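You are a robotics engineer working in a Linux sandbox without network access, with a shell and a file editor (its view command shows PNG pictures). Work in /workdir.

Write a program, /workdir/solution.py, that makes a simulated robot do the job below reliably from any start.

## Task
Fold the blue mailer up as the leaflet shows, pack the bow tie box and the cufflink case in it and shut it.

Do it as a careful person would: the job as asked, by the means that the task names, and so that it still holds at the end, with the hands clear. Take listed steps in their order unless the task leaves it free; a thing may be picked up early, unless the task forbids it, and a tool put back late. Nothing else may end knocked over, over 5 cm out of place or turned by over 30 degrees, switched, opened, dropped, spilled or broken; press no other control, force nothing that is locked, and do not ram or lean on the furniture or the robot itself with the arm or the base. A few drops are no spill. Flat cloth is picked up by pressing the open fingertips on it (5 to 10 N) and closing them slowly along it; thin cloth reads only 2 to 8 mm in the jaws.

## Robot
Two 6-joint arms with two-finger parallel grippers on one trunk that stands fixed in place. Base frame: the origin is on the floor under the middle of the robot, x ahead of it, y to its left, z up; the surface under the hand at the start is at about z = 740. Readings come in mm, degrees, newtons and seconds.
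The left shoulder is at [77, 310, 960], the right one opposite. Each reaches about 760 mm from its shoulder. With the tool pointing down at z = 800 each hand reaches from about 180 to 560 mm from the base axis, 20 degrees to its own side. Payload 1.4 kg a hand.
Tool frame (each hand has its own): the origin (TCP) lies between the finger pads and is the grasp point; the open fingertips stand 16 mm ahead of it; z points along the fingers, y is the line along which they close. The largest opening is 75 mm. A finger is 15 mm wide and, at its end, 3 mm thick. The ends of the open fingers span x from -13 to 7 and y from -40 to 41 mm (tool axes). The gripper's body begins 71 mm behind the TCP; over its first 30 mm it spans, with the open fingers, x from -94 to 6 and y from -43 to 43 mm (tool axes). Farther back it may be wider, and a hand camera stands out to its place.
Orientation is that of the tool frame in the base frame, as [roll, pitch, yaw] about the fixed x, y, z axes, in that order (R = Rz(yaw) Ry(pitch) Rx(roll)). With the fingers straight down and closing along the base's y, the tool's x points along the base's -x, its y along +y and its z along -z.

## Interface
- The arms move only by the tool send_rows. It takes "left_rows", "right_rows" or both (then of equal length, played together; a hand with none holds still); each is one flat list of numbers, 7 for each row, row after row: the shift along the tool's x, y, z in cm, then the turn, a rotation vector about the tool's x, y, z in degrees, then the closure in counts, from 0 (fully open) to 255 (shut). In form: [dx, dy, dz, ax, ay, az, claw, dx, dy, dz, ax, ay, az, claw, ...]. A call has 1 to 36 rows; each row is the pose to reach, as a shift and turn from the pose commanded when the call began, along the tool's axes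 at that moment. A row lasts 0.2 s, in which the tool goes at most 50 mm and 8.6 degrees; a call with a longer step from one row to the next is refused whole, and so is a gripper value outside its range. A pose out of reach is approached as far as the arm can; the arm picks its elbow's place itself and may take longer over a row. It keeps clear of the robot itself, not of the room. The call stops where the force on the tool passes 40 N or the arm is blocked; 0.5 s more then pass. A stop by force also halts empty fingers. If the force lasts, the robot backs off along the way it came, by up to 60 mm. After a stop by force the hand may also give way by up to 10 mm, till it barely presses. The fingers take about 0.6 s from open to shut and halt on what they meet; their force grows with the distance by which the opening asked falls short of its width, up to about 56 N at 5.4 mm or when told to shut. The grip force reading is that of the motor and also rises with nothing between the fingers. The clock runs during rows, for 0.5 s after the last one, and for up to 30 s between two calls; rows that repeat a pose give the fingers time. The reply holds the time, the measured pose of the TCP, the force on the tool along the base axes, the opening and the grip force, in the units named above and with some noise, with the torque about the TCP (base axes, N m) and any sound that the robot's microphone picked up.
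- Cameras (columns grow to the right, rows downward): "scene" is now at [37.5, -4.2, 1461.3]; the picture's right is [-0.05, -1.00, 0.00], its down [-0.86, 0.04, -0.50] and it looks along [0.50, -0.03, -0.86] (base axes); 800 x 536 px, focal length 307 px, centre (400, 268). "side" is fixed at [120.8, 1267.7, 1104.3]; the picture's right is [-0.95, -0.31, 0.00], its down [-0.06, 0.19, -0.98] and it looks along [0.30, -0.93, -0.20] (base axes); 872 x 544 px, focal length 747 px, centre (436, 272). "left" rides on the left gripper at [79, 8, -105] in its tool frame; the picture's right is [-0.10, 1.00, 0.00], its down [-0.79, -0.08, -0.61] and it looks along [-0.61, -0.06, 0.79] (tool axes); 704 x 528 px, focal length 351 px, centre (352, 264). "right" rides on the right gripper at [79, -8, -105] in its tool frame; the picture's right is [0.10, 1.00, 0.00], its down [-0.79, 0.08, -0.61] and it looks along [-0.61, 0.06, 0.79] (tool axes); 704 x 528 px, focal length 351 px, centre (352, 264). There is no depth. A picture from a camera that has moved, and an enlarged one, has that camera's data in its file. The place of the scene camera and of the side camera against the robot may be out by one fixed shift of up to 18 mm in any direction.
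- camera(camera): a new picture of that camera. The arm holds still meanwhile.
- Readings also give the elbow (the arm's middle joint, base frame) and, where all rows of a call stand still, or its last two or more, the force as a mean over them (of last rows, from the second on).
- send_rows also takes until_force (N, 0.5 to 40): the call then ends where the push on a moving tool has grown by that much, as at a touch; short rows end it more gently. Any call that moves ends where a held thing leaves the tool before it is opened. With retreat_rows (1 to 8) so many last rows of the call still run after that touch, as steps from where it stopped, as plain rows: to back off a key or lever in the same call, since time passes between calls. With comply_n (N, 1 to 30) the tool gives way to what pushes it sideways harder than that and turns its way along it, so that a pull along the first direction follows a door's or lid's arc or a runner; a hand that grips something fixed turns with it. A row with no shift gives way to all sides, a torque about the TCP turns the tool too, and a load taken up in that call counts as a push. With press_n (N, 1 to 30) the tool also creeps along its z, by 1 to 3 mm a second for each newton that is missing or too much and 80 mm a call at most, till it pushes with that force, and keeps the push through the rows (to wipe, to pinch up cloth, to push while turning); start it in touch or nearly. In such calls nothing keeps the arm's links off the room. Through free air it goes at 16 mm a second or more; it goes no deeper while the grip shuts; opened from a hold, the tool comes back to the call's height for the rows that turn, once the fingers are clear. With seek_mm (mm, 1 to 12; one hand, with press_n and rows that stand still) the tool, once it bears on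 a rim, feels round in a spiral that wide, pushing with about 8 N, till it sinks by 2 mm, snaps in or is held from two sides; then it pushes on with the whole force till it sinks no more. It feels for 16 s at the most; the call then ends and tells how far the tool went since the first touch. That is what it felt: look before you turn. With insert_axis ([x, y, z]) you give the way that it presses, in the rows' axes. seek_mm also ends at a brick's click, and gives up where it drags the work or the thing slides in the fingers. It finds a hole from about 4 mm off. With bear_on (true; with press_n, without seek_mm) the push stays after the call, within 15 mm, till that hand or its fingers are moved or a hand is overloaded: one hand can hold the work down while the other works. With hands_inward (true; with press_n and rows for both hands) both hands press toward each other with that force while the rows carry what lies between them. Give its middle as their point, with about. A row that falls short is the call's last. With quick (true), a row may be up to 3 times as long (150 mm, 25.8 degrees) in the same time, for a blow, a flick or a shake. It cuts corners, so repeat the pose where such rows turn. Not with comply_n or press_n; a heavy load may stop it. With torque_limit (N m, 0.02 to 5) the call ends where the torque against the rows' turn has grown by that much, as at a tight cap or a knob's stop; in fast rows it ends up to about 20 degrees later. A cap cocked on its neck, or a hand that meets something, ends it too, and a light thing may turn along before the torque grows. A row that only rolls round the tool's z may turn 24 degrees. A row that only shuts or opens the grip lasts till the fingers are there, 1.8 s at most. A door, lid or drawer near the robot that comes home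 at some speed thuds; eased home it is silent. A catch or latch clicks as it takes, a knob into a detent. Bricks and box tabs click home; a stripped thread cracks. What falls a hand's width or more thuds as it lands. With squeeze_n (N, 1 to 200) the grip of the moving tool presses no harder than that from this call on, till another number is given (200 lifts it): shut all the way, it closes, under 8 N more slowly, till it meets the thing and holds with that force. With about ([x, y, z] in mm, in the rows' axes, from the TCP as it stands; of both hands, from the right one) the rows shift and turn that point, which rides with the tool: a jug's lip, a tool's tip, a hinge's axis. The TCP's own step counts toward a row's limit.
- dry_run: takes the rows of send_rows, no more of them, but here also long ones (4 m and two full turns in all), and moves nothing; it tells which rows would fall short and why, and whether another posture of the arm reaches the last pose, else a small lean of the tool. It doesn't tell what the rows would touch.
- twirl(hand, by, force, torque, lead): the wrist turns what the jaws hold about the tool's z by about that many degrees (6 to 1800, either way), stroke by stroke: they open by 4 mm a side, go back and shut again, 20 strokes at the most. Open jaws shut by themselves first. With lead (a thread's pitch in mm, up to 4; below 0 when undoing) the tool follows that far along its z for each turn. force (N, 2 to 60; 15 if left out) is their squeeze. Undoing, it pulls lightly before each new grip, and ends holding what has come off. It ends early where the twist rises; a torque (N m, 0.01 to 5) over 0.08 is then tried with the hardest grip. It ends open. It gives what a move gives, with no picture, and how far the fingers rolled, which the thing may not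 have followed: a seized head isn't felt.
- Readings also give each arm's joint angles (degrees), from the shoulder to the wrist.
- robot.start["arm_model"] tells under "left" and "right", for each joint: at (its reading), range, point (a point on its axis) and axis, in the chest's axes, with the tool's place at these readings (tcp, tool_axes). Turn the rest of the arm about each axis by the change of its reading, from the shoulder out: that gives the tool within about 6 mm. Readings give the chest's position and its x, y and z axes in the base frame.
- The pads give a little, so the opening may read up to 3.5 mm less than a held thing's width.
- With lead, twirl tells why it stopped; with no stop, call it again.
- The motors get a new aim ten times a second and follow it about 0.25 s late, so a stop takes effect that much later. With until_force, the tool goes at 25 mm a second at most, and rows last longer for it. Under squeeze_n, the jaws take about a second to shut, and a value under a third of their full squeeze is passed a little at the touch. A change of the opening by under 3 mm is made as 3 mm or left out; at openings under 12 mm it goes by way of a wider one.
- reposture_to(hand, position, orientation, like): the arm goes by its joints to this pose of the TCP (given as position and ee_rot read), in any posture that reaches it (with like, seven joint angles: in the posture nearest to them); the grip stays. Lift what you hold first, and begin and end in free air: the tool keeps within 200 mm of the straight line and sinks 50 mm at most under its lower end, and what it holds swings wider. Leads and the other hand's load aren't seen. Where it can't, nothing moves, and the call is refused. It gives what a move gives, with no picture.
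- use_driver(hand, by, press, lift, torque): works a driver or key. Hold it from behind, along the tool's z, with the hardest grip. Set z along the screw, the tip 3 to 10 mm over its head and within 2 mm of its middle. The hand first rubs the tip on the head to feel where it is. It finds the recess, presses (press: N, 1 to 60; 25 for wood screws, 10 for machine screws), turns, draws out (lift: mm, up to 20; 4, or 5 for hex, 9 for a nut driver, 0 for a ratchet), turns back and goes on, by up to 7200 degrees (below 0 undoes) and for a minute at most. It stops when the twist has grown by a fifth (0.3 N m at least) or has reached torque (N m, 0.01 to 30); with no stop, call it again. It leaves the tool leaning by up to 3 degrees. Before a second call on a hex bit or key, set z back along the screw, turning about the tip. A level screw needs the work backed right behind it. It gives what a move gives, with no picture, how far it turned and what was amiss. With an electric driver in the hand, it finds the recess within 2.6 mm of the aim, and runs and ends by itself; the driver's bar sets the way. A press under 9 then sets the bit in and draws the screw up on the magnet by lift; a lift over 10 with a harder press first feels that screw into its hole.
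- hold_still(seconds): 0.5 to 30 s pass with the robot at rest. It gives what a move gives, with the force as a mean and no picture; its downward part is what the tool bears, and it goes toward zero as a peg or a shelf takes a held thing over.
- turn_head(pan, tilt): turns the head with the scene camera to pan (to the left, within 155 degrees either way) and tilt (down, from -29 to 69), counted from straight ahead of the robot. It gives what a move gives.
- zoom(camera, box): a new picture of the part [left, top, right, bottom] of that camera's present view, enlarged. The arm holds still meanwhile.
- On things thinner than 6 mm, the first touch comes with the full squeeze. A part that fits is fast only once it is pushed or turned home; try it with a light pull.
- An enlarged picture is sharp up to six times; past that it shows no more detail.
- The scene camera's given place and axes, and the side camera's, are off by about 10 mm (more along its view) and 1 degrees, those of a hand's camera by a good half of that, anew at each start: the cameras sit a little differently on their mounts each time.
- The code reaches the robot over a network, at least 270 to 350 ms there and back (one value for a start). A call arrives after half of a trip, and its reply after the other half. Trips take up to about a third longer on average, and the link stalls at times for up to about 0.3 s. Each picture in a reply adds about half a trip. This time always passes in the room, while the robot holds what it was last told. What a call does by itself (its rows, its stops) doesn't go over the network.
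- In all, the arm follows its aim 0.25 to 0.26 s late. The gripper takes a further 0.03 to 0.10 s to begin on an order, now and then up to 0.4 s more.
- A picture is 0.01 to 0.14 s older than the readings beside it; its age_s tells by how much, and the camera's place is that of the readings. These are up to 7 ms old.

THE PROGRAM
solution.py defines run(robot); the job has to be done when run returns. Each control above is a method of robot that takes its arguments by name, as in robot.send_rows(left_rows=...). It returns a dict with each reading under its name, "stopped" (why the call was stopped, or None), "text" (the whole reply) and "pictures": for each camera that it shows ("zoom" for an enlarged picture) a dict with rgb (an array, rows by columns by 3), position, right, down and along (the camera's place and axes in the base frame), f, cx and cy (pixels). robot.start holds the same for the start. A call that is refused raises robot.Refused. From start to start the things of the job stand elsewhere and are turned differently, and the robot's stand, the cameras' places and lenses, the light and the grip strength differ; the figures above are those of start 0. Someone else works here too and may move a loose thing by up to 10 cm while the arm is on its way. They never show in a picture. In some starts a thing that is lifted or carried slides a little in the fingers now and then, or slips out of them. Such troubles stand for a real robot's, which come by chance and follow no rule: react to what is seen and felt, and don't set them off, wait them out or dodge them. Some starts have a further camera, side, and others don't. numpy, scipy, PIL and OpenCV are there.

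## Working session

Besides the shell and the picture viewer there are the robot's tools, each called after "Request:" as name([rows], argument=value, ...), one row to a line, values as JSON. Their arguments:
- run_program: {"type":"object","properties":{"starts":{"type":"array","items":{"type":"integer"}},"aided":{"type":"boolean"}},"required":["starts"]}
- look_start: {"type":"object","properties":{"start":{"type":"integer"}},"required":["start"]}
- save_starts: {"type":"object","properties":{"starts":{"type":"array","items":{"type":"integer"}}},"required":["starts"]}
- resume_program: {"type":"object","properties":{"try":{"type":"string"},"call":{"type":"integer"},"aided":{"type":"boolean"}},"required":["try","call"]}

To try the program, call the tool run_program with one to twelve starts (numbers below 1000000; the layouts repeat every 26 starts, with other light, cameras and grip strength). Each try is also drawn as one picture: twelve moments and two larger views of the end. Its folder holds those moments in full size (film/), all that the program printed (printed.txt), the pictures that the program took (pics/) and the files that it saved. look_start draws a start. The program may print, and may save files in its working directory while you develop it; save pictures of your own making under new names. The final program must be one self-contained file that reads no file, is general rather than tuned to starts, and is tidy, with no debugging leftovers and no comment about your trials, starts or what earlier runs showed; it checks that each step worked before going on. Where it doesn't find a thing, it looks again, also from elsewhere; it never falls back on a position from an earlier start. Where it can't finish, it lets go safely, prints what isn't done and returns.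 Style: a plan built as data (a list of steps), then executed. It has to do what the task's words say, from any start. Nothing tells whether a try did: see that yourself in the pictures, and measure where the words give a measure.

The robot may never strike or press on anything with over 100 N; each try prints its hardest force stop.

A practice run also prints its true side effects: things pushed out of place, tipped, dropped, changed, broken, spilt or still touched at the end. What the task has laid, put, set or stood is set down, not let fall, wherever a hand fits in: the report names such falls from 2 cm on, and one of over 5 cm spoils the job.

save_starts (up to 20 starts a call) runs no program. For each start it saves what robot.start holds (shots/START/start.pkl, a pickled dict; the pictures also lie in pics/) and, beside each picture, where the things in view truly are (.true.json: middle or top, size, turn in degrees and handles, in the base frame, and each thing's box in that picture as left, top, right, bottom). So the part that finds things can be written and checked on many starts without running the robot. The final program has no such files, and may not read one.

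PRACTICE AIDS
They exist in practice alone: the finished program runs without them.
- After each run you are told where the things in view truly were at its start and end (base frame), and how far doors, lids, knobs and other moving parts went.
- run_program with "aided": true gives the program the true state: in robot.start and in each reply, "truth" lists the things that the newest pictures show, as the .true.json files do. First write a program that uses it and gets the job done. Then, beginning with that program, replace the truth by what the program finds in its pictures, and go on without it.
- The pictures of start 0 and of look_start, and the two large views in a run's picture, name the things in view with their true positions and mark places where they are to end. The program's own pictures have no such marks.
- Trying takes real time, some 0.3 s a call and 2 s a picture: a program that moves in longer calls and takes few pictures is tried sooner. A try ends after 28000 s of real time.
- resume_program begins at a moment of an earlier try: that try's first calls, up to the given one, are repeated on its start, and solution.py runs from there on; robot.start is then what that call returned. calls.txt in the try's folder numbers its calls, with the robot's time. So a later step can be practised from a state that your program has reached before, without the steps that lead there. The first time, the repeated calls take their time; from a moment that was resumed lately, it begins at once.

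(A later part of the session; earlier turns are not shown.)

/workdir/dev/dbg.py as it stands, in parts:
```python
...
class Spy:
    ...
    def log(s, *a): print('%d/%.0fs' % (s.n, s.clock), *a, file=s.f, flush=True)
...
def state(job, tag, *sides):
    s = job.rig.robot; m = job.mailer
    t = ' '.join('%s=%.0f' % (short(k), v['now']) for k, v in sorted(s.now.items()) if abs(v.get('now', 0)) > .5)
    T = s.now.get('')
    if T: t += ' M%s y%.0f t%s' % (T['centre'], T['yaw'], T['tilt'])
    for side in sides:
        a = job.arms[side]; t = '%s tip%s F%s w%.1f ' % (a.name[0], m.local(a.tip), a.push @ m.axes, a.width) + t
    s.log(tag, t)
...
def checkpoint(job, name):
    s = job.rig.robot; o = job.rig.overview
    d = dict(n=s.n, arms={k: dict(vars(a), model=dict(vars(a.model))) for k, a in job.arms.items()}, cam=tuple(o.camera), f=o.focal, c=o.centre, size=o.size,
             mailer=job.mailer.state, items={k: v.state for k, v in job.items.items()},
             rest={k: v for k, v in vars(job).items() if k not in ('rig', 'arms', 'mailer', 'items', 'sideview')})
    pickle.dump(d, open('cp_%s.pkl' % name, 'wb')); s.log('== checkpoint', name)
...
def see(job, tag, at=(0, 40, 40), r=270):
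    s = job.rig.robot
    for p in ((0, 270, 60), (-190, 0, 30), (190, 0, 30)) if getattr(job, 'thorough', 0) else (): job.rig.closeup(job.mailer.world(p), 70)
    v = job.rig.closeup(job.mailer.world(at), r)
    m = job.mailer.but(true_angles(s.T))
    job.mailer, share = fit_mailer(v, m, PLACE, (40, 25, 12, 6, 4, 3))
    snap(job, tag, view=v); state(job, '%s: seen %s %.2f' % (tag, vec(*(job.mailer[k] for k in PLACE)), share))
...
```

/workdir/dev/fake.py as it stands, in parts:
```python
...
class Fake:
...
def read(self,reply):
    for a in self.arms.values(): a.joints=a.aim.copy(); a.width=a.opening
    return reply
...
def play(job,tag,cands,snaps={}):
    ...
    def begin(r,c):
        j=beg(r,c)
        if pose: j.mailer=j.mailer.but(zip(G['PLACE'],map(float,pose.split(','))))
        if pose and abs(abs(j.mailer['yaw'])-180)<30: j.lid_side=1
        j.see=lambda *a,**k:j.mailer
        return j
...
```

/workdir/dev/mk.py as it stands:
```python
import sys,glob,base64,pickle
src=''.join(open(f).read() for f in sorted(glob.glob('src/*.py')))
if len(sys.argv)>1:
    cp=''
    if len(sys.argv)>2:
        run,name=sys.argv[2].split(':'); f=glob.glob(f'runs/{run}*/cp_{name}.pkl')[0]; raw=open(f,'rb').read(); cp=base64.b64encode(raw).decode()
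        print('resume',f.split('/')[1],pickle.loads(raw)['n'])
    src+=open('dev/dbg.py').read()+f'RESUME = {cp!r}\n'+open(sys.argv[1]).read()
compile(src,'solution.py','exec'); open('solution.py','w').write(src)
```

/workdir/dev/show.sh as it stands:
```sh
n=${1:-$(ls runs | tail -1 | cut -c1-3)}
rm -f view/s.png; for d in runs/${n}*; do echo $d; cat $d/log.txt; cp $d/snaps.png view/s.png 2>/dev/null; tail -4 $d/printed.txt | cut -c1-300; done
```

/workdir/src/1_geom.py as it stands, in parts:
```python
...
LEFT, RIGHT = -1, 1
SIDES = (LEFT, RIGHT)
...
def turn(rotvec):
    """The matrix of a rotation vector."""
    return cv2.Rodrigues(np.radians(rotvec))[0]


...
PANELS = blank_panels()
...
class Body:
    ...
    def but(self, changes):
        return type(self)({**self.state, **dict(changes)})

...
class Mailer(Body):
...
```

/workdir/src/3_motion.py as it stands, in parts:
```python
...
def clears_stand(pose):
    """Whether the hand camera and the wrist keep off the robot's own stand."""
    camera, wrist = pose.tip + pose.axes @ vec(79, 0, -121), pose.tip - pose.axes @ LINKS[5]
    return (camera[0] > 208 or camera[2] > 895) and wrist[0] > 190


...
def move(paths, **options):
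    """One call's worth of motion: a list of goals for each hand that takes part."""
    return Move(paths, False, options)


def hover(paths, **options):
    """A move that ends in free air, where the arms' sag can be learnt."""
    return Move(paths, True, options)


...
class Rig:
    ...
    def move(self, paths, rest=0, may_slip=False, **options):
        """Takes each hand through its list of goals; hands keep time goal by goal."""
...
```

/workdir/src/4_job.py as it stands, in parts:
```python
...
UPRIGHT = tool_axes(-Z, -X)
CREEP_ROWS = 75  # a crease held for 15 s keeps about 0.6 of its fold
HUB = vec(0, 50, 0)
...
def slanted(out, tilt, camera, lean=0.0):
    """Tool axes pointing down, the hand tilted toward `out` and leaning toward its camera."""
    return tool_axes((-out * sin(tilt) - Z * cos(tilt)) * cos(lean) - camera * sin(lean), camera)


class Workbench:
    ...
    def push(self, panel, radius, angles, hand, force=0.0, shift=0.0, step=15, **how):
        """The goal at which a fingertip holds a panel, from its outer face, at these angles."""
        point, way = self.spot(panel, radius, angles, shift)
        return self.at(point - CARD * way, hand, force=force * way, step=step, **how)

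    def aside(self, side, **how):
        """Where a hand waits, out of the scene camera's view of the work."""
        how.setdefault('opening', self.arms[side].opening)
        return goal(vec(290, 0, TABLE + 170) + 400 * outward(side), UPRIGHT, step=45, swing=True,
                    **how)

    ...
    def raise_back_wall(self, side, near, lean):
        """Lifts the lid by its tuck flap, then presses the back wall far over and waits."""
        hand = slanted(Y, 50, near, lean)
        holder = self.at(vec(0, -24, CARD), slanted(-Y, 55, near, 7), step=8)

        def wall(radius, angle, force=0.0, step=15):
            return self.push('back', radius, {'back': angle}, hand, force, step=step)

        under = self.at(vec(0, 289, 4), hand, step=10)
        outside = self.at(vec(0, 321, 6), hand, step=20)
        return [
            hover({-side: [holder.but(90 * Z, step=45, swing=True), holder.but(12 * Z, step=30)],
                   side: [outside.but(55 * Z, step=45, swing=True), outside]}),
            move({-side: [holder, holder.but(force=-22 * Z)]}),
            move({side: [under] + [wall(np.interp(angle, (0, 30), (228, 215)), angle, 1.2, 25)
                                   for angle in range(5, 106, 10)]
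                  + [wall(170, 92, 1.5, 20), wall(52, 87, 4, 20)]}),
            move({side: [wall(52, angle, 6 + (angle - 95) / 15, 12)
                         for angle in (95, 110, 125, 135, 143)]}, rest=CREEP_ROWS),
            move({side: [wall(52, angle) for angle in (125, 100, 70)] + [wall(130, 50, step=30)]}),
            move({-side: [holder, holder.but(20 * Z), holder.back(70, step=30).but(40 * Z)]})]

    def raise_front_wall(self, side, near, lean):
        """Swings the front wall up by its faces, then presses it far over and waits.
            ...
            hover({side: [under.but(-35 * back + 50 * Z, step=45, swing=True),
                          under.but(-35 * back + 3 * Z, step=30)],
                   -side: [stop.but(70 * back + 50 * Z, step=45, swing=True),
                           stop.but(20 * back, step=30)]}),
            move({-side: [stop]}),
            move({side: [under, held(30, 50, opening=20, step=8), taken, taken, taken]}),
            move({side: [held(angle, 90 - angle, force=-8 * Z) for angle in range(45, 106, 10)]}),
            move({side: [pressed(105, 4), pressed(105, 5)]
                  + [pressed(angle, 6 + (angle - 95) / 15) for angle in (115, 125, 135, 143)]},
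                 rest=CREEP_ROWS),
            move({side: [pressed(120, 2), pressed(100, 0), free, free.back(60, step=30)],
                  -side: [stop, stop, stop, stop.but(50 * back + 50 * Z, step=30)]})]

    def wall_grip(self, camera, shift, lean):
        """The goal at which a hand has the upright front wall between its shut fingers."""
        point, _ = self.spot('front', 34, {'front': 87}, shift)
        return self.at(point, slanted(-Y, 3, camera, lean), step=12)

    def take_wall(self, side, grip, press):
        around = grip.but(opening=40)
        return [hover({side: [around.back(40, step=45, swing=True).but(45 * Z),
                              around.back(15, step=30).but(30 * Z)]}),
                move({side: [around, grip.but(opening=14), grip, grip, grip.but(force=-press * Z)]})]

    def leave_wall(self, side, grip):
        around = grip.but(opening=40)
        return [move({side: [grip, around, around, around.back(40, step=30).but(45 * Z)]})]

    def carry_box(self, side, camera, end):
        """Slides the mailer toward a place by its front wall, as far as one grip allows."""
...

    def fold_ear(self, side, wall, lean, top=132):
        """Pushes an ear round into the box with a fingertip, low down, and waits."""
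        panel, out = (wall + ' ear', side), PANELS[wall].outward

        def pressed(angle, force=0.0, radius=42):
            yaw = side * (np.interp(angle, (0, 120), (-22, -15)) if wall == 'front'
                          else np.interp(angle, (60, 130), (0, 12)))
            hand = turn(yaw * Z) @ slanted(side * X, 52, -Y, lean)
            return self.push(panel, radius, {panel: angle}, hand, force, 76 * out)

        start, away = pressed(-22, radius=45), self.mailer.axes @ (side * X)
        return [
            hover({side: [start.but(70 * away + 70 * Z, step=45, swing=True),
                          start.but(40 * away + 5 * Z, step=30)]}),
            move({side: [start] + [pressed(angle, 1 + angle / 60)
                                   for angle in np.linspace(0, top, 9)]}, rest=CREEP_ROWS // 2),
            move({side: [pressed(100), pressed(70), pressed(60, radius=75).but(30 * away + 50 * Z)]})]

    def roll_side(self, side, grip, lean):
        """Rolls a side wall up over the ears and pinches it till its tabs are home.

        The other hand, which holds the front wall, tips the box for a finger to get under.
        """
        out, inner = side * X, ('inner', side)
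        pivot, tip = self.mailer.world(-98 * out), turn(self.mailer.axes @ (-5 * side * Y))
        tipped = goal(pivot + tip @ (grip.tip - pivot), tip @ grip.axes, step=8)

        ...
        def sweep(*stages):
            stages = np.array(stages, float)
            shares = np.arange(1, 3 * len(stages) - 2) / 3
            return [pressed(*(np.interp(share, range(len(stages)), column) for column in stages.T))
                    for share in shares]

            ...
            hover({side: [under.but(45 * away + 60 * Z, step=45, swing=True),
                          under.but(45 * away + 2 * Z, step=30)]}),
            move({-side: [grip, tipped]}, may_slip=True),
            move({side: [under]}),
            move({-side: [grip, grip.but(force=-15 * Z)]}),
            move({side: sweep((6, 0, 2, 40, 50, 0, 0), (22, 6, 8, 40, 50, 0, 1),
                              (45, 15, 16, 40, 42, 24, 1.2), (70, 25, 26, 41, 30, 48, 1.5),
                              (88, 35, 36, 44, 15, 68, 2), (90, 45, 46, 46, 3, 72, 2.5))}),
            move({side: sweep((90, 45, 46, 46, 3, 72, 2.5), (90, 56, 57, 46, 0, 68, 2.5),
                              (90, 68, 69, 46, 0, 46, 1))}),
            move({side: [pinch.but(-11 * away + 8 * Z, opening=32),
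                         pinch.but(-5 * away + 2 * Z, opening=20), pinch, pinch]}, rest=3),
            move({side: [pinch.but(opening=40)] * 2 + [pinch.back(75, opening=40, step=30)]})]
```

```bash
cd /workdir; python3 - <<'E'
s=open('src/4_job.py').read()
a=s.index("    def fold_ear");b=s.index("        start, away = pressed(-22")
s=s[:a]+'''    def fold_ear(self, side, wall, lean, top=122):
        """Pushes an ear round into the box with a fingertip, low down, and waits."""
        panel, out = (wall + ' ear', side), PANELS[wall].outward
        hand = turn(-20 * side * Z) @ slanted(side * X, 57, -Y, lean)

        def pressed(angle, force=0.0, radius=42):
            return self.push(panel, radius, {panel: angle, wall: 86}, hand, force, 78 * out)

'''+s[b:]
s=s.replace("pressed(angle, 1 + angle / 60)","pressed(angle, 1 + angle / 90)")
open('src/4_job.py','w').write(s)
E
cat > dev/x.py <<'E'
def run(robot):
    j=begin(robot,Workbench); log=j.rig.robot.log
    def away(): j.rig.play(hover({s:[j.aside(s)] for s in SIDES}))
    for side in (LEFT,RIGHT):
        grip=j.wall_grip(-side*X,-50*side*X,30)
        play(j,'take',[j.take_wall(-side,grip,15)])
        for wall in ('front','back'):
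            play(j,wall,[j.fold_ear(side,wall,l) for l in (0,8,16)])
        j.rig.play(*j.leave_wall(-side,grip))
        away(); see(j,'ears',r=230)
    checkpoint(j,'ears')
    side=LEFT
    grip=j.wall_grip(-side*X,-50*side*X,30)
    play(j,'take',[j.take_wall(-side,grip,0)])
    at=('scene',(side*90,0,50),140)
    play(j,'roll',[j.roll_side(side,grip,l) for l in (25,20,15)],{2:at,4:at,5:at,6:at})
    j.rig.play(*j.leave_wall(-side,grip))
    away(); see(j,'roll',r=230); checkpoint(j,'left')
E
python3 dev/mk.py dev/x.py 029:B;  python3 dev/fake.py '' 430,0,-90
```

```text
resume 029_start4 90
   front [1, 0, 0]
 ok, sim time 125
430,0,-90 ok, sim time 125
```

Request:
resume_program(try="029_start4", call=90, aided=true)

```text
start 4: the program ran to its end; ended at 352 s after 43 calls; force stops 0; side effects: none; picture: runs/035_start4/film.png
truly, at the start (base frame, mm): blue mailer middle [447.0, 2.0, 741.0], turned 38.0 degrees; bow tie box middle [533.0, 450.0, 749.0], turned 56.0 degrees; blue mailer inside top [444.0, 5.0, 743.0], turned 38.0 degrees; cufflink case middle [506.0, -296.0, 751.0], turned 116.0 degrees; blue mailer tuck flap middle [282.0, 217.0, 741.0], turned to -0.0 degrees (shut 90.0, open 0.0); blue mailer right lid wing middle [423.0, 216.0, 741.0], turned to 0.0 degrees (shut 90.0, open 0.0); blue mailer left front ear middle [406.0, -144.0, 741.0], turned to -0.0 degrees (shut 90.0, open 0.0); blue mailer left inner wall middle [284.0, -123.0, 741.0], turned to -0.0 degrees (shut 90.0, open 0.0); blue mailer lid middle [335.0, 148.0, 741.0], turned to -0.0 degrees (shut 90.0, open 0.0)
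truly, at the end (base frame, mm): blue mailer middle [415.0, -8.0, 741.0], turned -85.0 degrees; bow tie box middle [533.0, 450.0, 749.0], turned 56.0 degrees; blue mailer inside top [419.0, -8.0, 743.0], turned -85.0 degrees; cufflink case middle [475.0, -306.0, 751.0], turned 157.0 degrees; blue mailer right inner wall middle [432.0, -213.0, 743.0], turned to 0.0 degrees (shut 90.0, open 0.0); blue mailer left wall top middle [404.0, 133.0, 796.0], turned to 32.4 degrees (shut 90.0, open 0.0); blue mailer left inner wall middle [406.0, 107.0, 819.0], turned to 61.5 degrees (shut 90.0, open 0.0); blue mailer right wall top middle [429.0, -176.0, 742.0], turned to 0.0 degrees (shut 90.0, open 0.0); blue mailer left outer wall middle [405.0, 111.0, 767.0], turned to 49.9 degrees (shut 90.0, open 0.0); blue mailer left front ear middle [370.0, 88.0, 777.0], turned to 80.1 degrees (shut 90.0, open 0.0); blue mailer right front ear middle [385.0, -112.0, 777.0], turned to 77.4 degrees (shut 90.0, open 0.0); blue mailer right outer wall middle [426.0, -140.0, 742.0], turned to 0.6 degrees (shut 90.0, open 0.0); blue mailer left lid wing middle [496.0, 111.0, 862.0], turned to 0.3 degrees (shut 90.0, open 0.0); blue mailer left back ear middle [449.0, 96.0, 779.0], turned to 77.1 degrees (shut 90.0, open 0.0); blue mailer right lid wing middle [514.0, -112.0, 862.0], turned to 0.1 degrees (shut 90.0, open 0.0); blue mailer right back ear middle [466.0, -106.0, 779.0], turned to 74.2 degrees (shut 90.0, open 0.0)
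truly, parts that move: blue mailer tuck flap turns from 90 (shut) to 0 (open) degrees: -0 at the start, -0 to 17.5 on the way, 17.5 at the end; blue mailer right lid wing turns from 90 (shut) to 0 (open) degrees: 0 at the start, 0 to 0.1 on the way, 0.1 at the end; blue mailer left front ear turns from 90 (shut) to 0 (open) degrees: -0 at the start, -1.1 to 134.2 on the way, 80.1 at the end; blue mailer left inner wall turns from 90 (shut) to 0 (open) degrees: -0 at the start, -0 to 113.5 on the way, 61.5 at the end; blue mailer lid turns from 90 (shut) to 0 (open) degrees: -0 at the start, -0.5 to -0 on the way, -0.5 at the end; blue mailer right inner wall turns from 90 (shut) to 0 (open) degrees: 0 at the start, 0 to 0 on the way, 0 at the end; blue mailer left wall top turns from 90 (shut) to 0 (open) degrees: -0 at the start, -0 to 63 on the way, 32.4 at the end; blue mailer right wall top turns from 90 (shut) to 0 (open) degrees: -0 at the start, -0 to -0 on the way, 0 at the end
```

```bash
cd /workdir; sh dev/show.sh
```

```text
runs/035_start4
92/225s take(0).1 r tip[ 56.9 -60.6  33.4] F[ 0.4  0.6 18.9] w2.1 bw=72 fw=87 lbe=-1 lfe=-1 rbe=-1 rfe=-1 M[414.0, -8.0, 742.0] y-86 t0
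95/240s front(0).1 l tip[-72.1 -27.9  20. ] F[-1.6  1.6  1.9] w0.0 bw=72 fw=87 lbe=-1 lfe=134 rbe=-1 rfe=-1 M[414.0, -8.0, 742.0] y-86 t0
96/243s front(0).2 l tip[-161.6    3.8   73.2] F[ 2.5 -1.2 -2.9] w0.0 bw=72 fw=87 lbe=-1 lfe=79 rbe=-1 rfe=-1 M[414.0, -8.0, 742.0] y-86 t0
99/256s back(0).1 l tip[-71.3  25.   25.4] F[-1.9 -2.7  2.4] w0.0 bw=75 fw=87 lbe=131 lfe=79 rfe=-1 M[414.0, -8.0, 742.0] y-86 t0
100/259s back(0).2 l tip[-164.1   -1.1   73.2] F[ 1.5  2.7 -1.8] w0.0 bw=75 fw=87 lbe=77 lfe=79 rbe=-1 rfe=-1 M[414.0, -8.0, 742.0] y-86 t0
103/266s ears: seen [415.1   3.6 -85.9] 0.78 lbe=77 lfe=79 rbe=-1 rfe=-1 M[414.0, -8.0, 741.0] y-86 t0
105/274s take(0).1 l tip[-51.1 -63.   31.2] F[-0.1  0.2 17.6] w2.1 bw=74 fw=87 lbe=77 lfe=79 rbe=-1 rfe=-1 M[416.0, -7.0, 742.0] y-86 t0
108/289s front(0).1 r tip[ 74.6 -28.   23.7] F[ 1.4  2.3 -1.1] w0.0 bw=74 fw=87 lbe=77 lfe=79 rbe=-1 rfe=132 M[416.0, -7.0, 742.0] y-86 t0
109/292s front(0).2 r tip[165.    9.6  75.8] F[-1.3 -0.5 -2.6] w0.0 bw=74 fw=87 lbe=77 lfe=79 rbe=-1 rfe=78 M[416.0, -7.0, 742.0] y-86 t0
112/305s back(0).1 r tip[71.4 26.1 30.2] F[ 1.3 -2.7  1.3] w0.0 bw=75 fw=87 lbe=77 lfe=79 rbe=126 rfe=78 M[416.0, -7.0, 742.0] y-86 t0
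113/308s back(0).2 r tip[167.    2.1  75.4] F[ 1.7  5.4 -3.1] w0.0 bw=75 fw=87 lbe=77 lfe=79 rbe=74 rfe=78 M[416.0, -7.0, 742.0] y-86 t0
116/314s ears: seen [416.4   4.7 -85.4] 0.80 lbe=77 lfe=79 rbe=74 rfe=78 M[416.0, -7.0, 741.0] y-86 t0
116/314s == checkpoint ears
118/322s take(0).1 r tip[ 57.5 -61.9  36.9] F[ 0.8 -0.5  1.6] w2.1 bw=74 fw=87 lbe=77 lfe=79 rbe=74 rfe=77 M[417.0, -7.0, 742.0] y-85 t0
120/327s roll(0).1 r tip[ 61.5 -61.9  40.1] F[-0.9  4.1 -0.7] w2.1 bw=74 fw=87 lfe=79 rbe=74 rfe=77 row=4 M[415.0, -8.0, 749.0] y-85 t4
121/329s roll(0).2 l tip[-223.3  -12.3    5.9] F[-7.  -0.2  5. ] w0.0 bw=74 fw=87 lbe=77 lfe=79 rbe=74 rfe=77 row=4 M[416.0, -10.0, 748.0] y-85 t4
123/331s roll(0).3 r tip[ 61.4 -64.1  35.1] F[ 4.8 -3.  17.2] w2.1 bw=74 fw=88 lbe=77 lfe=79 liw=3 low=6 lwt=4 rbe=74 rfe=77 row=1 M[416.0, -10.0, 742.0] y-85 t0
124/337s roll(0).4 l tip[-94.1 -11.6  73.5] F[-5.  -2.2  4.4] w72.0 bw=74 fw=88 lbe=99 lfe=90 liw=29 low=90 lwt=63 rbe=74 rfe=77 row=1 M[416.0, -10.0, 741.0] y-85 t0
126/339s roll(0).5 l tip[-76.7  -5.1  45.2] F[0.7 0.7 4.5] w45.9 bw=74 fw=88 lbe=89 lfe=89 liw=84 low=88 lwt=47 rbe=74 rfe=77 row=1 M[416.0, -10.0, 741.0] y-85 t0
128/342s roll(0).6 l tip[-86.7  -3.8  44.1] F[ 1.6 -0.8 11.1] w23.1 bw=75 fw=88 lbe=89 lfe=90 liw=113 low=90 lwt=38 rbe=74 rfe=77 row=1 M[416.0, -10.0, 741.0] y-85 t0
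130/345s roll(0).7 l tip[-94.4 -43.1  91. ] F[ 2.5  4.4 -1.9] w39.9 bw=76 fw=88 lbe=79 lfe=86 liw=67 low=59 lwt=34 rbe=74 rfe=77 row=1 M[416.0, -10.0, 742.0] y-85 t0
133/351s roll: seen [416.2   3.5 -85.1] 0.71 lbe=77 lfe=80 liw=62 low=50 lwt=32 rbe=74 rfe=77 row=1 M[415.0, -8.0, 741.0] y-85 t0
133/351s == checkpoint left
```

View /workdir/view/s.png

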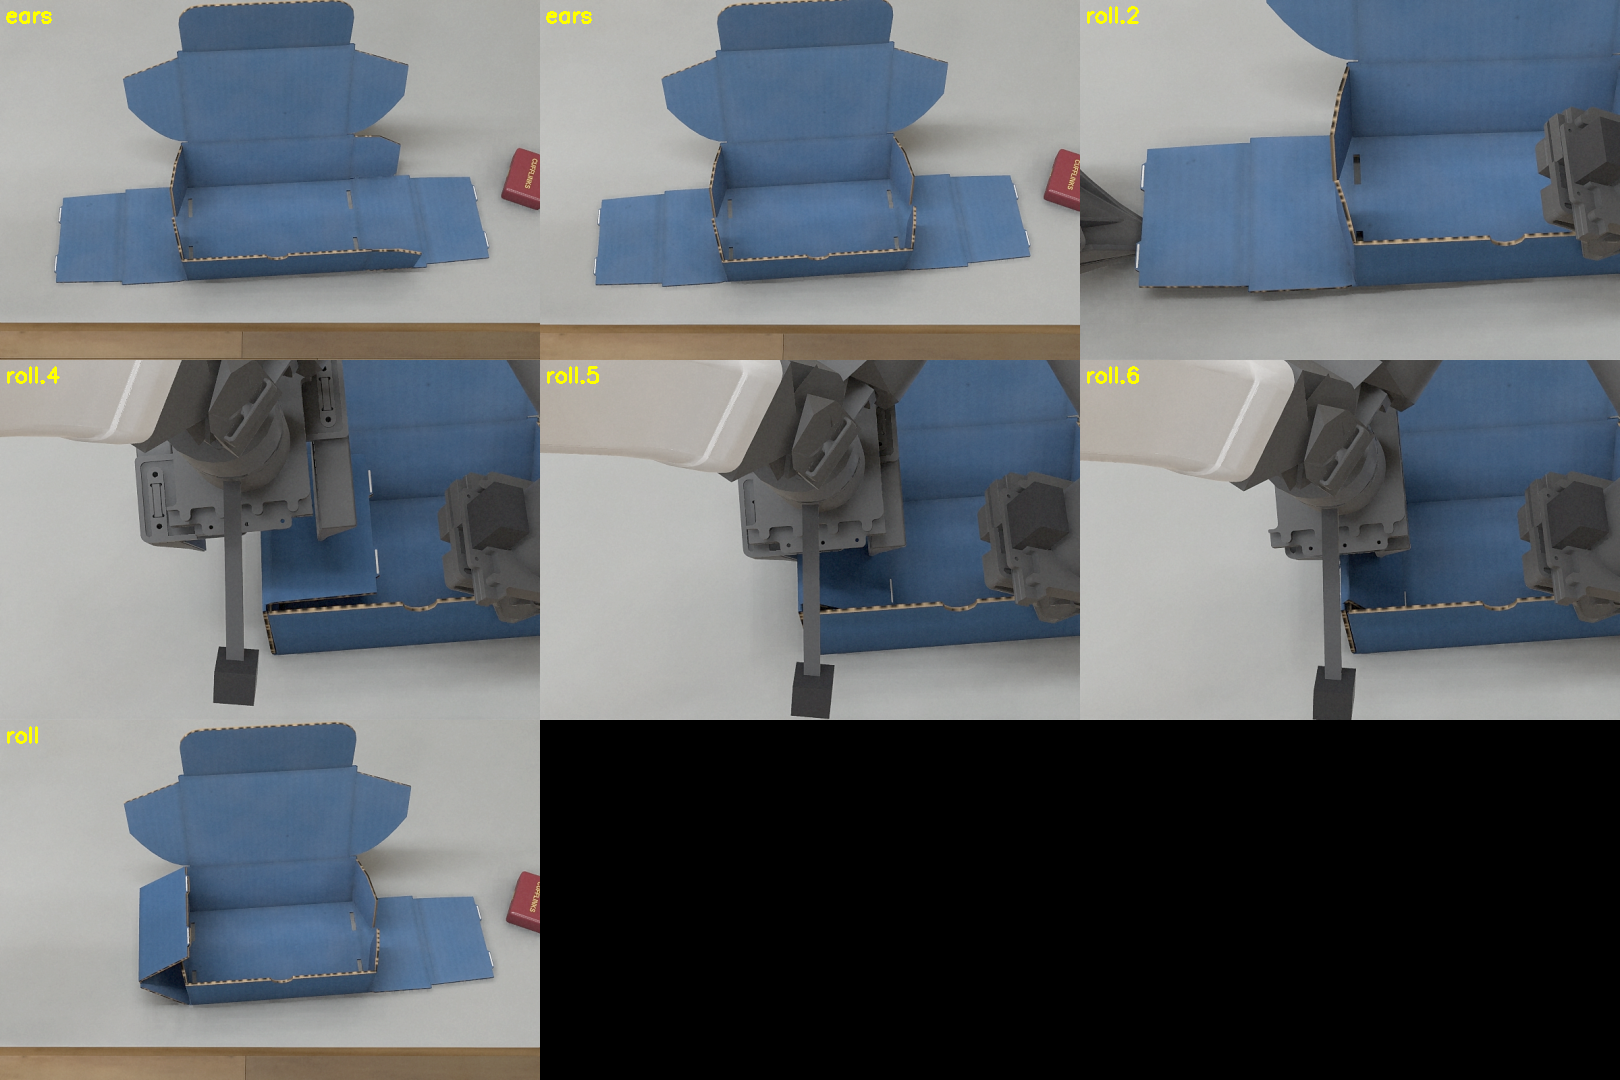

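```bash
cd /workdir
python3 - <<'E'
s=open('src/4_job.py').read()
s=s.replace("""            move({side: [wall(52, angle, 6 + (angle - 95) / 15, 12)
                         for angle in (95, 110, 125, 135, 143)]}, rest=CREEP_ROWS),
            move({side: [wall(52, angle) for angle in (125, 100, 70)]""","""            move({side: [wall(52, angle, 6 + (angle - 95) / 10, 12)
                         for angle in (95, 110, 125, 135, 145, 155)]}, rest=CREEP_ROWS),
            move({side: [wall(52, angle) for angle in (140, 120, 100, 70)]""")
s=s.replace("""[pressed(angle, 6 + (angle - 95) / 15) for angle in (115, 125, 135, 143)]""","""[pressed(angle, 6 + (angle - 95) / 10) for angle in (115, 125, 135, 145, 152)]""")
s=s.replace("[pressed(120, 2), pressed(100, 0), free,","[pressed(125, 2), pressed(100, 0), free,")
s=s.replace("CREEP_ROWS = 75  # a crease held for 15 s","CREEP_ROWS = 60  # a crease held for 12 s")
open('src/4_job.py','w').write(s)
E
cat > dev/x.py <<'E'
def run(robot):
    j=begin(robot,Workbench); log=j.rig.robot.log
    lid=j.lid_side; fr=-lid; near=lid*X; LE=(0,8,16,24,32)
    def away(): j.rig.play(hover({s:[j.aside(s)] for s in SIDES}))
    play(j,'back',(j.raise_back_wall(lid,near,l) for l in LE),{3:('side',(0,0,70))})
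    away(); see(j,'back'); checkpoint(j,'back')
    play(j,'front',(j.raise_front_wall(fr,near,l) for l in LE),{4:('scene',(0,0,70))})
    away(); see(j,'front'); checkpoint(j,'front')
    end=Mailer(dict(x=420,y=0,yaw=-90))
    for k in range(2):
        n,moves,res=max((j.carry_box(fr,c,end) for c in (X,-X)),key=lambda r:r[0]); log('carry',n,res.state['yaw'])
        j.rig.play(*moves); j.mailer=res; away(); see(j,'carry')
    checkpoint(j,'B')
E
python3 dev/mk.py dev/x.py 028:tuck; python3 dev/fake.py '' 400,-100,0 430,-100,5 430,100,180
```

```text
resume 028_start4 54
 ok, sim time 99
400,-100,0 ok, sim time 99
430,-100,5 ok, sim time 99
430,100,180 ok, sim time 100
```

Request:
resume_program(try="028_start4", call=54, aided=true)

```text
start 4: the program ran to its end; ended at 210 s after 33 calls; force stops 0; side effects: none; picture: runs/036_start4/film.png
truly, at the start (base frame, mm): blue mailer middle [447.0, 2.0, 741.0], turned 38.0 degrees; bow tie box middle [533.0, 450.0, 749.0], turned 56.0 degrees; blue mailer inside top [444.0, 5.0, 743.0], turned 38.0 degrees; cufflink case middle [506.0, -296.0, 751.0], turned 116.0 degrees; blue mailer tuck flap middle [282.0, 217.0, 741.0], turned to -0.0 degrees (shut 90.0, open 0.0); blue mailer right lid wing middle [423.0, 216.0, 741.0], turned to 0.0 degrees (shut 90.0, open 0.0); blue mailer left front ear middle [406.0, -144.0, 741.0], turned to -0.0 degrees (shut 90.0, open 0.0); blue mailer left inner wall middle [284.0, -123.0, 741.0], turned to -0.0 degrees (shut 90.0, open 0.0); blue mailer lid middle [335.0, 148.0, 741.0], turned to -0.0 degrees (shut 90.0, open 0.0)
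truly, at the end (base frame, mm): blue mailer middle [421.0, -11.0, 742.0], turned -90.0 degrees; bow tie box middle [533.0, 450.0, 749.0], turned 56.0 degrees; blue mailer inside top [425.0, -11.0, 743.0], turned -90.0 degrees; cufflink case middle [473.0, -305.0, 751.0], turned 156.0 degrees; blue mailer left inner wall middle [420.0, 194.0, 742.0], turned to -0.0 degrees (shut 90.0, open 0.0); blue mailer right inner wall middle [422.0, -216.0, 741.0], turned to -0.0 degrees (shut 90.0, open 0.0); blue mailer left wall top middle [420.0, 158.0, 742.0], turned to -0.0 degrees (shut 90.0, open 0.0); blue mailer right wall top middle [422.0, -180.0, 741.0], turned to 0.0 degrees (shut 90.0, open 0.0); blue mailer right front ear middle [359.0, -133.0, 773.0], turned to -0.7 degrees (shut 90.0, open 0.0); blue mailer left front ear middle [357.0, 110.0, 773.0], turned to -0.7 degrees (shut 90.0, open 0.0); blue mailer left outer wall middle [420.0, 121.0, 742.0], turned to 0.0 degrees (shut 90.0, open 0.0); blue mailer right outer wall middle [422.0, -143.0, 741.0], turned to -0.0 degrees (shut 90.0, open 0.0); blue mailer left lid wing middle [510.0, 101.0, 862.0], turned to 0.3 degrees (shut 90.0, open 0.0); blue mailer right lid wing middle [512.0, -123.0, 862.0], turned to 0.1 degrees (shut 90.0, open 0.0); blue mailer left back ear middle [496.0, 109.0, 771.0], turned to -19.6 degrees (shut 90.0, open 0.0); blue mailer right back ear middle [497.0, -131.0, 771.0], turned to -19.6 degrees (shut 90.0, open 0.0)
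truly, parts that move: blue mailer tuck flap turns from 90 (shut) to 0 (open) degrees: -0 at the start, -0 to 17.8 on the way, 15.3 at the end; blue mailer right lid wing turns from 90 (shut) to 0 (open) degrees: 0 at the start, 0 to 0.1 on the way, 0.1 at the end; blue mailer left front ear turns from 90 (shut) to 0 (open) degrees: -0 at the start, -8.7 to -0 on the way, -0.7 at the end; blue mailer left inner wall turns from 90 (shut) to 0 (open) degrees: -0 at the start, -0 to -0 on the way, -0 at the end; blue mailer lid turns from 90 (shut) to 0 (open) degrees: -0 at the start, -3.3 to 1.2 on the way, -0.9 at the end; blue mailer front wall turns from 90 (shut) to 0 (open) degrees: 19.3 at the start, 13.6 to 140.5 on the way, 83.5 at the end; blue mailer left outer wall turns from 90 (shut) to 0 (open) degrees: -0 at the start, -0 to 0.1 on the way, 0 at the end; blue mailer left wall top turns from 90 (shut) to 0 (open) degrees: 0 at the start, 0 to 0 on the way, -0 at the end
```

```bash
cd /workdir; sh dev/show.sh
```

```text
runs/036_start4
56/110s back(0).1 r tip[ -0.1 -24.2   3.4] F[-2.3 -3.1 18.8] w0.0 fw=15 tf=16 M[410.0, -107.0, 741.0] y3 t0
57/117s back(0).2 l tip[-0.5 58.4 68.7] F[ 1.8 -0.1  3.1] w0.0 bw=94 fw=14 L=1 tf=18 M[410.0, -107.0, 741.0] y3 t0
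59/133s back(0).3 l tip[-3.3  8.2 34. ] F[-2.7  7.7 12.2] w0.0 bw=150 fw=14 lbe=-38 L=-3 rbe=-38 tf=15 M[410.0, -107.0, 741.0] y3 t0
62/137s back(0).4 l tip[  1.3 146.   96. ] F[ 6.8 -2.8 -3.1] w0.0 bw=89 fw=14 lbe=-20 L=1 rbe=-20 tf=15 M[410.0, -107.0, 741.0] y3 t0
63/140s back(0).5 r tip[ -7.4 -82.7  81.9] F[-2.5  3.3 -0.7] w0.0 bw=89 fw=15 lbe=-20 L=1 rbe=-20 tf=15 M[410.0, -106.0, 741.0] y3 t0
65/142s back: seen [411.9 -94.9   3.2] 0.80 bw=89 fw=15 lbe=-20 L=1 tf=15 M[410.0, -106.0, 741.0] y3 t0
65/142s == checkpoint back
67/148s front(0).1 l tip[-1.3 64.3 12.1] F[-2.2  3.   2.2] w0.0 bw=89 fw=15 lbe=-20 L=1 rbe=-20 M[410.0, -106.0, 741.0] y3 t0
68/150s front(0).2 r tip[ -0.2 -90.2  28.4] F[ 2.8 -2.5  0.3] w2.4 bw=87 fw=37 lbe=-20 L=1 rbe=-20 M[411.0, -104.0, 741.0] y3 t0
69/154s front(0).3 r tip[  1.3 -48.5  42.7] F[-3.6 -2.4  8.4] w2.4 bw=87 fw=103 lbe=-20 L=1 rbe=-20 M[411.0, -105.0, 741.0] y3 t0
71/169s front(0).4 r tip[ -1.7 -11.4  25.9] F[-2.7 -6.5  8.7] w23.1 bw=83 fw=140 lbe=-20 lfe=-9 rbe=-20 rfe=-9 M[409.0, -103.0, 741.0] y3 t0
73/172s front(0).5 l tip[  1.1 115.3  60.5] F[ 4.2 -2.2 -2. ] w0.0 r tip[  0.5 -68.6 109.8] F[-0.1  0.5 -2.5] w35.4 bw=82 fw=84 lbe=-20 lfe=-1 rbe=-20 rfe=-1 tf=15 M[409.0, -103.0, 742.0] y3 t0
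75/175s front: seen [410.4 -91.6   2.8] 0.70 bw=82 fw=84 lbe=-20 lfe=-1 rfe=-1 tf=15 M[409.0, -103.0, 742.0] y3 t0
75/175s == checkpoint front
75/175s carry 10 -66.7972340243774
81/191s carry: seen [421.3 -22.1 -66.4] 0.89 fw=84 lbe=-20 lfe=-1 rfe=-1 M[421.0, -35.0, 741.0] y-67 t0
81/191s carry 13 -89.99999999999999
87/209s carry: seen [421.7   0.5 -89.3] 0.88 lbe=-20 lfe=-1 rbe=-20 rfe=-1 M[421.0, -11.0, 742.0] y-90 t0
87/209s == checkpoint B
```

```bash
cd /workdir; python3 - <<'E'
s=open('src/4_job.py').read()
s=s.replace("def fold_ear(self, side, wall, lean, top=122):","def fold_ear(self, side, wall, lean, top=132):")
s=s.replace("start, away = pressed(-22, radius=45)","start, away = pressed(self.mailer[panel] - 25, radius=45)")
s=s.replace("np.linspace(0, top, 9)]}","np.linspace(self.mailer[panel], top, 10)]}")
s=s.replace("    def roll_side(",'''    def right_back_wall(self, side, lean):
        """Pushes the back wall, which sinks when jolted, upright by its corner."""
        hand = turn(-12 * side * Z) @ slanted(side * X, 65, -Y, lean)

        def pressed(angle, force=0.0):
            return self.push('back', 46, {'back': angle}, hand, force, 88 * side * X, step=8)

        start, away = pressed(self.mailer['back'] - 15), self.mailer.axes @ (side * X)
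        return [hover({side: [start.but(90 * away + 40 * Z, step=45, swing=True),
                              start.but(35 * away, step=30)]}),
                move({side: [start.but(step=15), pressed(80, 1), pressed(90, 3)]}, rest=3),
                move({side: [pressed(85), pressed(75), pressed(72).but(90 * away + 20 * Z, step=30)]})]

    def roll_side(''')
s=s.replace("""            move({side: sweep((90, 45, 46, 46, 3, 72, 2.5), (90, 56, 57, 46, 0, 68, 2.5),
                              (90, 68, 69, 46, 0, 46, 1))}),""","""            move({side: sweep((90, 45, 46, 46, 3, 72, 2.5), (90, 58, 55, 46, 0, 68, 3.5),
                              (90, 72, 65, 48, 0, 50, 3.5))}, rest=2),""")
open('src/4_job.py','w').write(s)
E
cat > dev/x.py <<'E'
def run(robot):
    j=begin(robot,Workbench); log=j.rig.robot.log
    def away(): j.rig.play(hover({s:[j.aside(s)] for s in SIDES}))
    j.mailer=j.mailer.but({'back':75})
    for side in (RIGHT,LEFT):
        grip=j.wall_grip(-side*X,-50*side*X,30)
        j.rig.play(*j.take_wall(-side,grip,15))
        for wall in ('front','back'):
            play(j,wall,[j.fold_ear(side,wall,l) for l in (0,8,16)])
        j.rig.play(*j.leave_wall(-side,grip))
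        away(); see(j,'ears',r=230)
    checkpoint(j,'ears')
    side=LEFT
    grip=j.wall_grip(-side*X,-50*side*X,30)
    play(j,'take',[j.take_wall(-side,grip,15)])
    at=('side',(side*90,0,50),110)
    play(j,'right',[j.right_back_wall(side,l) for l in (0,6,12)],{1:at})
    play(j,'roll',[j.roll_side(side,grip,l) for l in (25,20,15)],{5:at,6:at})
    j.rig.play(*j.leave_wall(-side,grip))
    away(); see(j,'roll',r=230); checkpoint(j,'left')
E
python3 dev/mk.py dev/x.py 036:B;  python3 dev/fake.py '' 430,0,-90
```

```text
resume 036_start4 87
   front [1, 1, 0]
 ok, sim time 130
430,0,-90 ok, sim time 129
```

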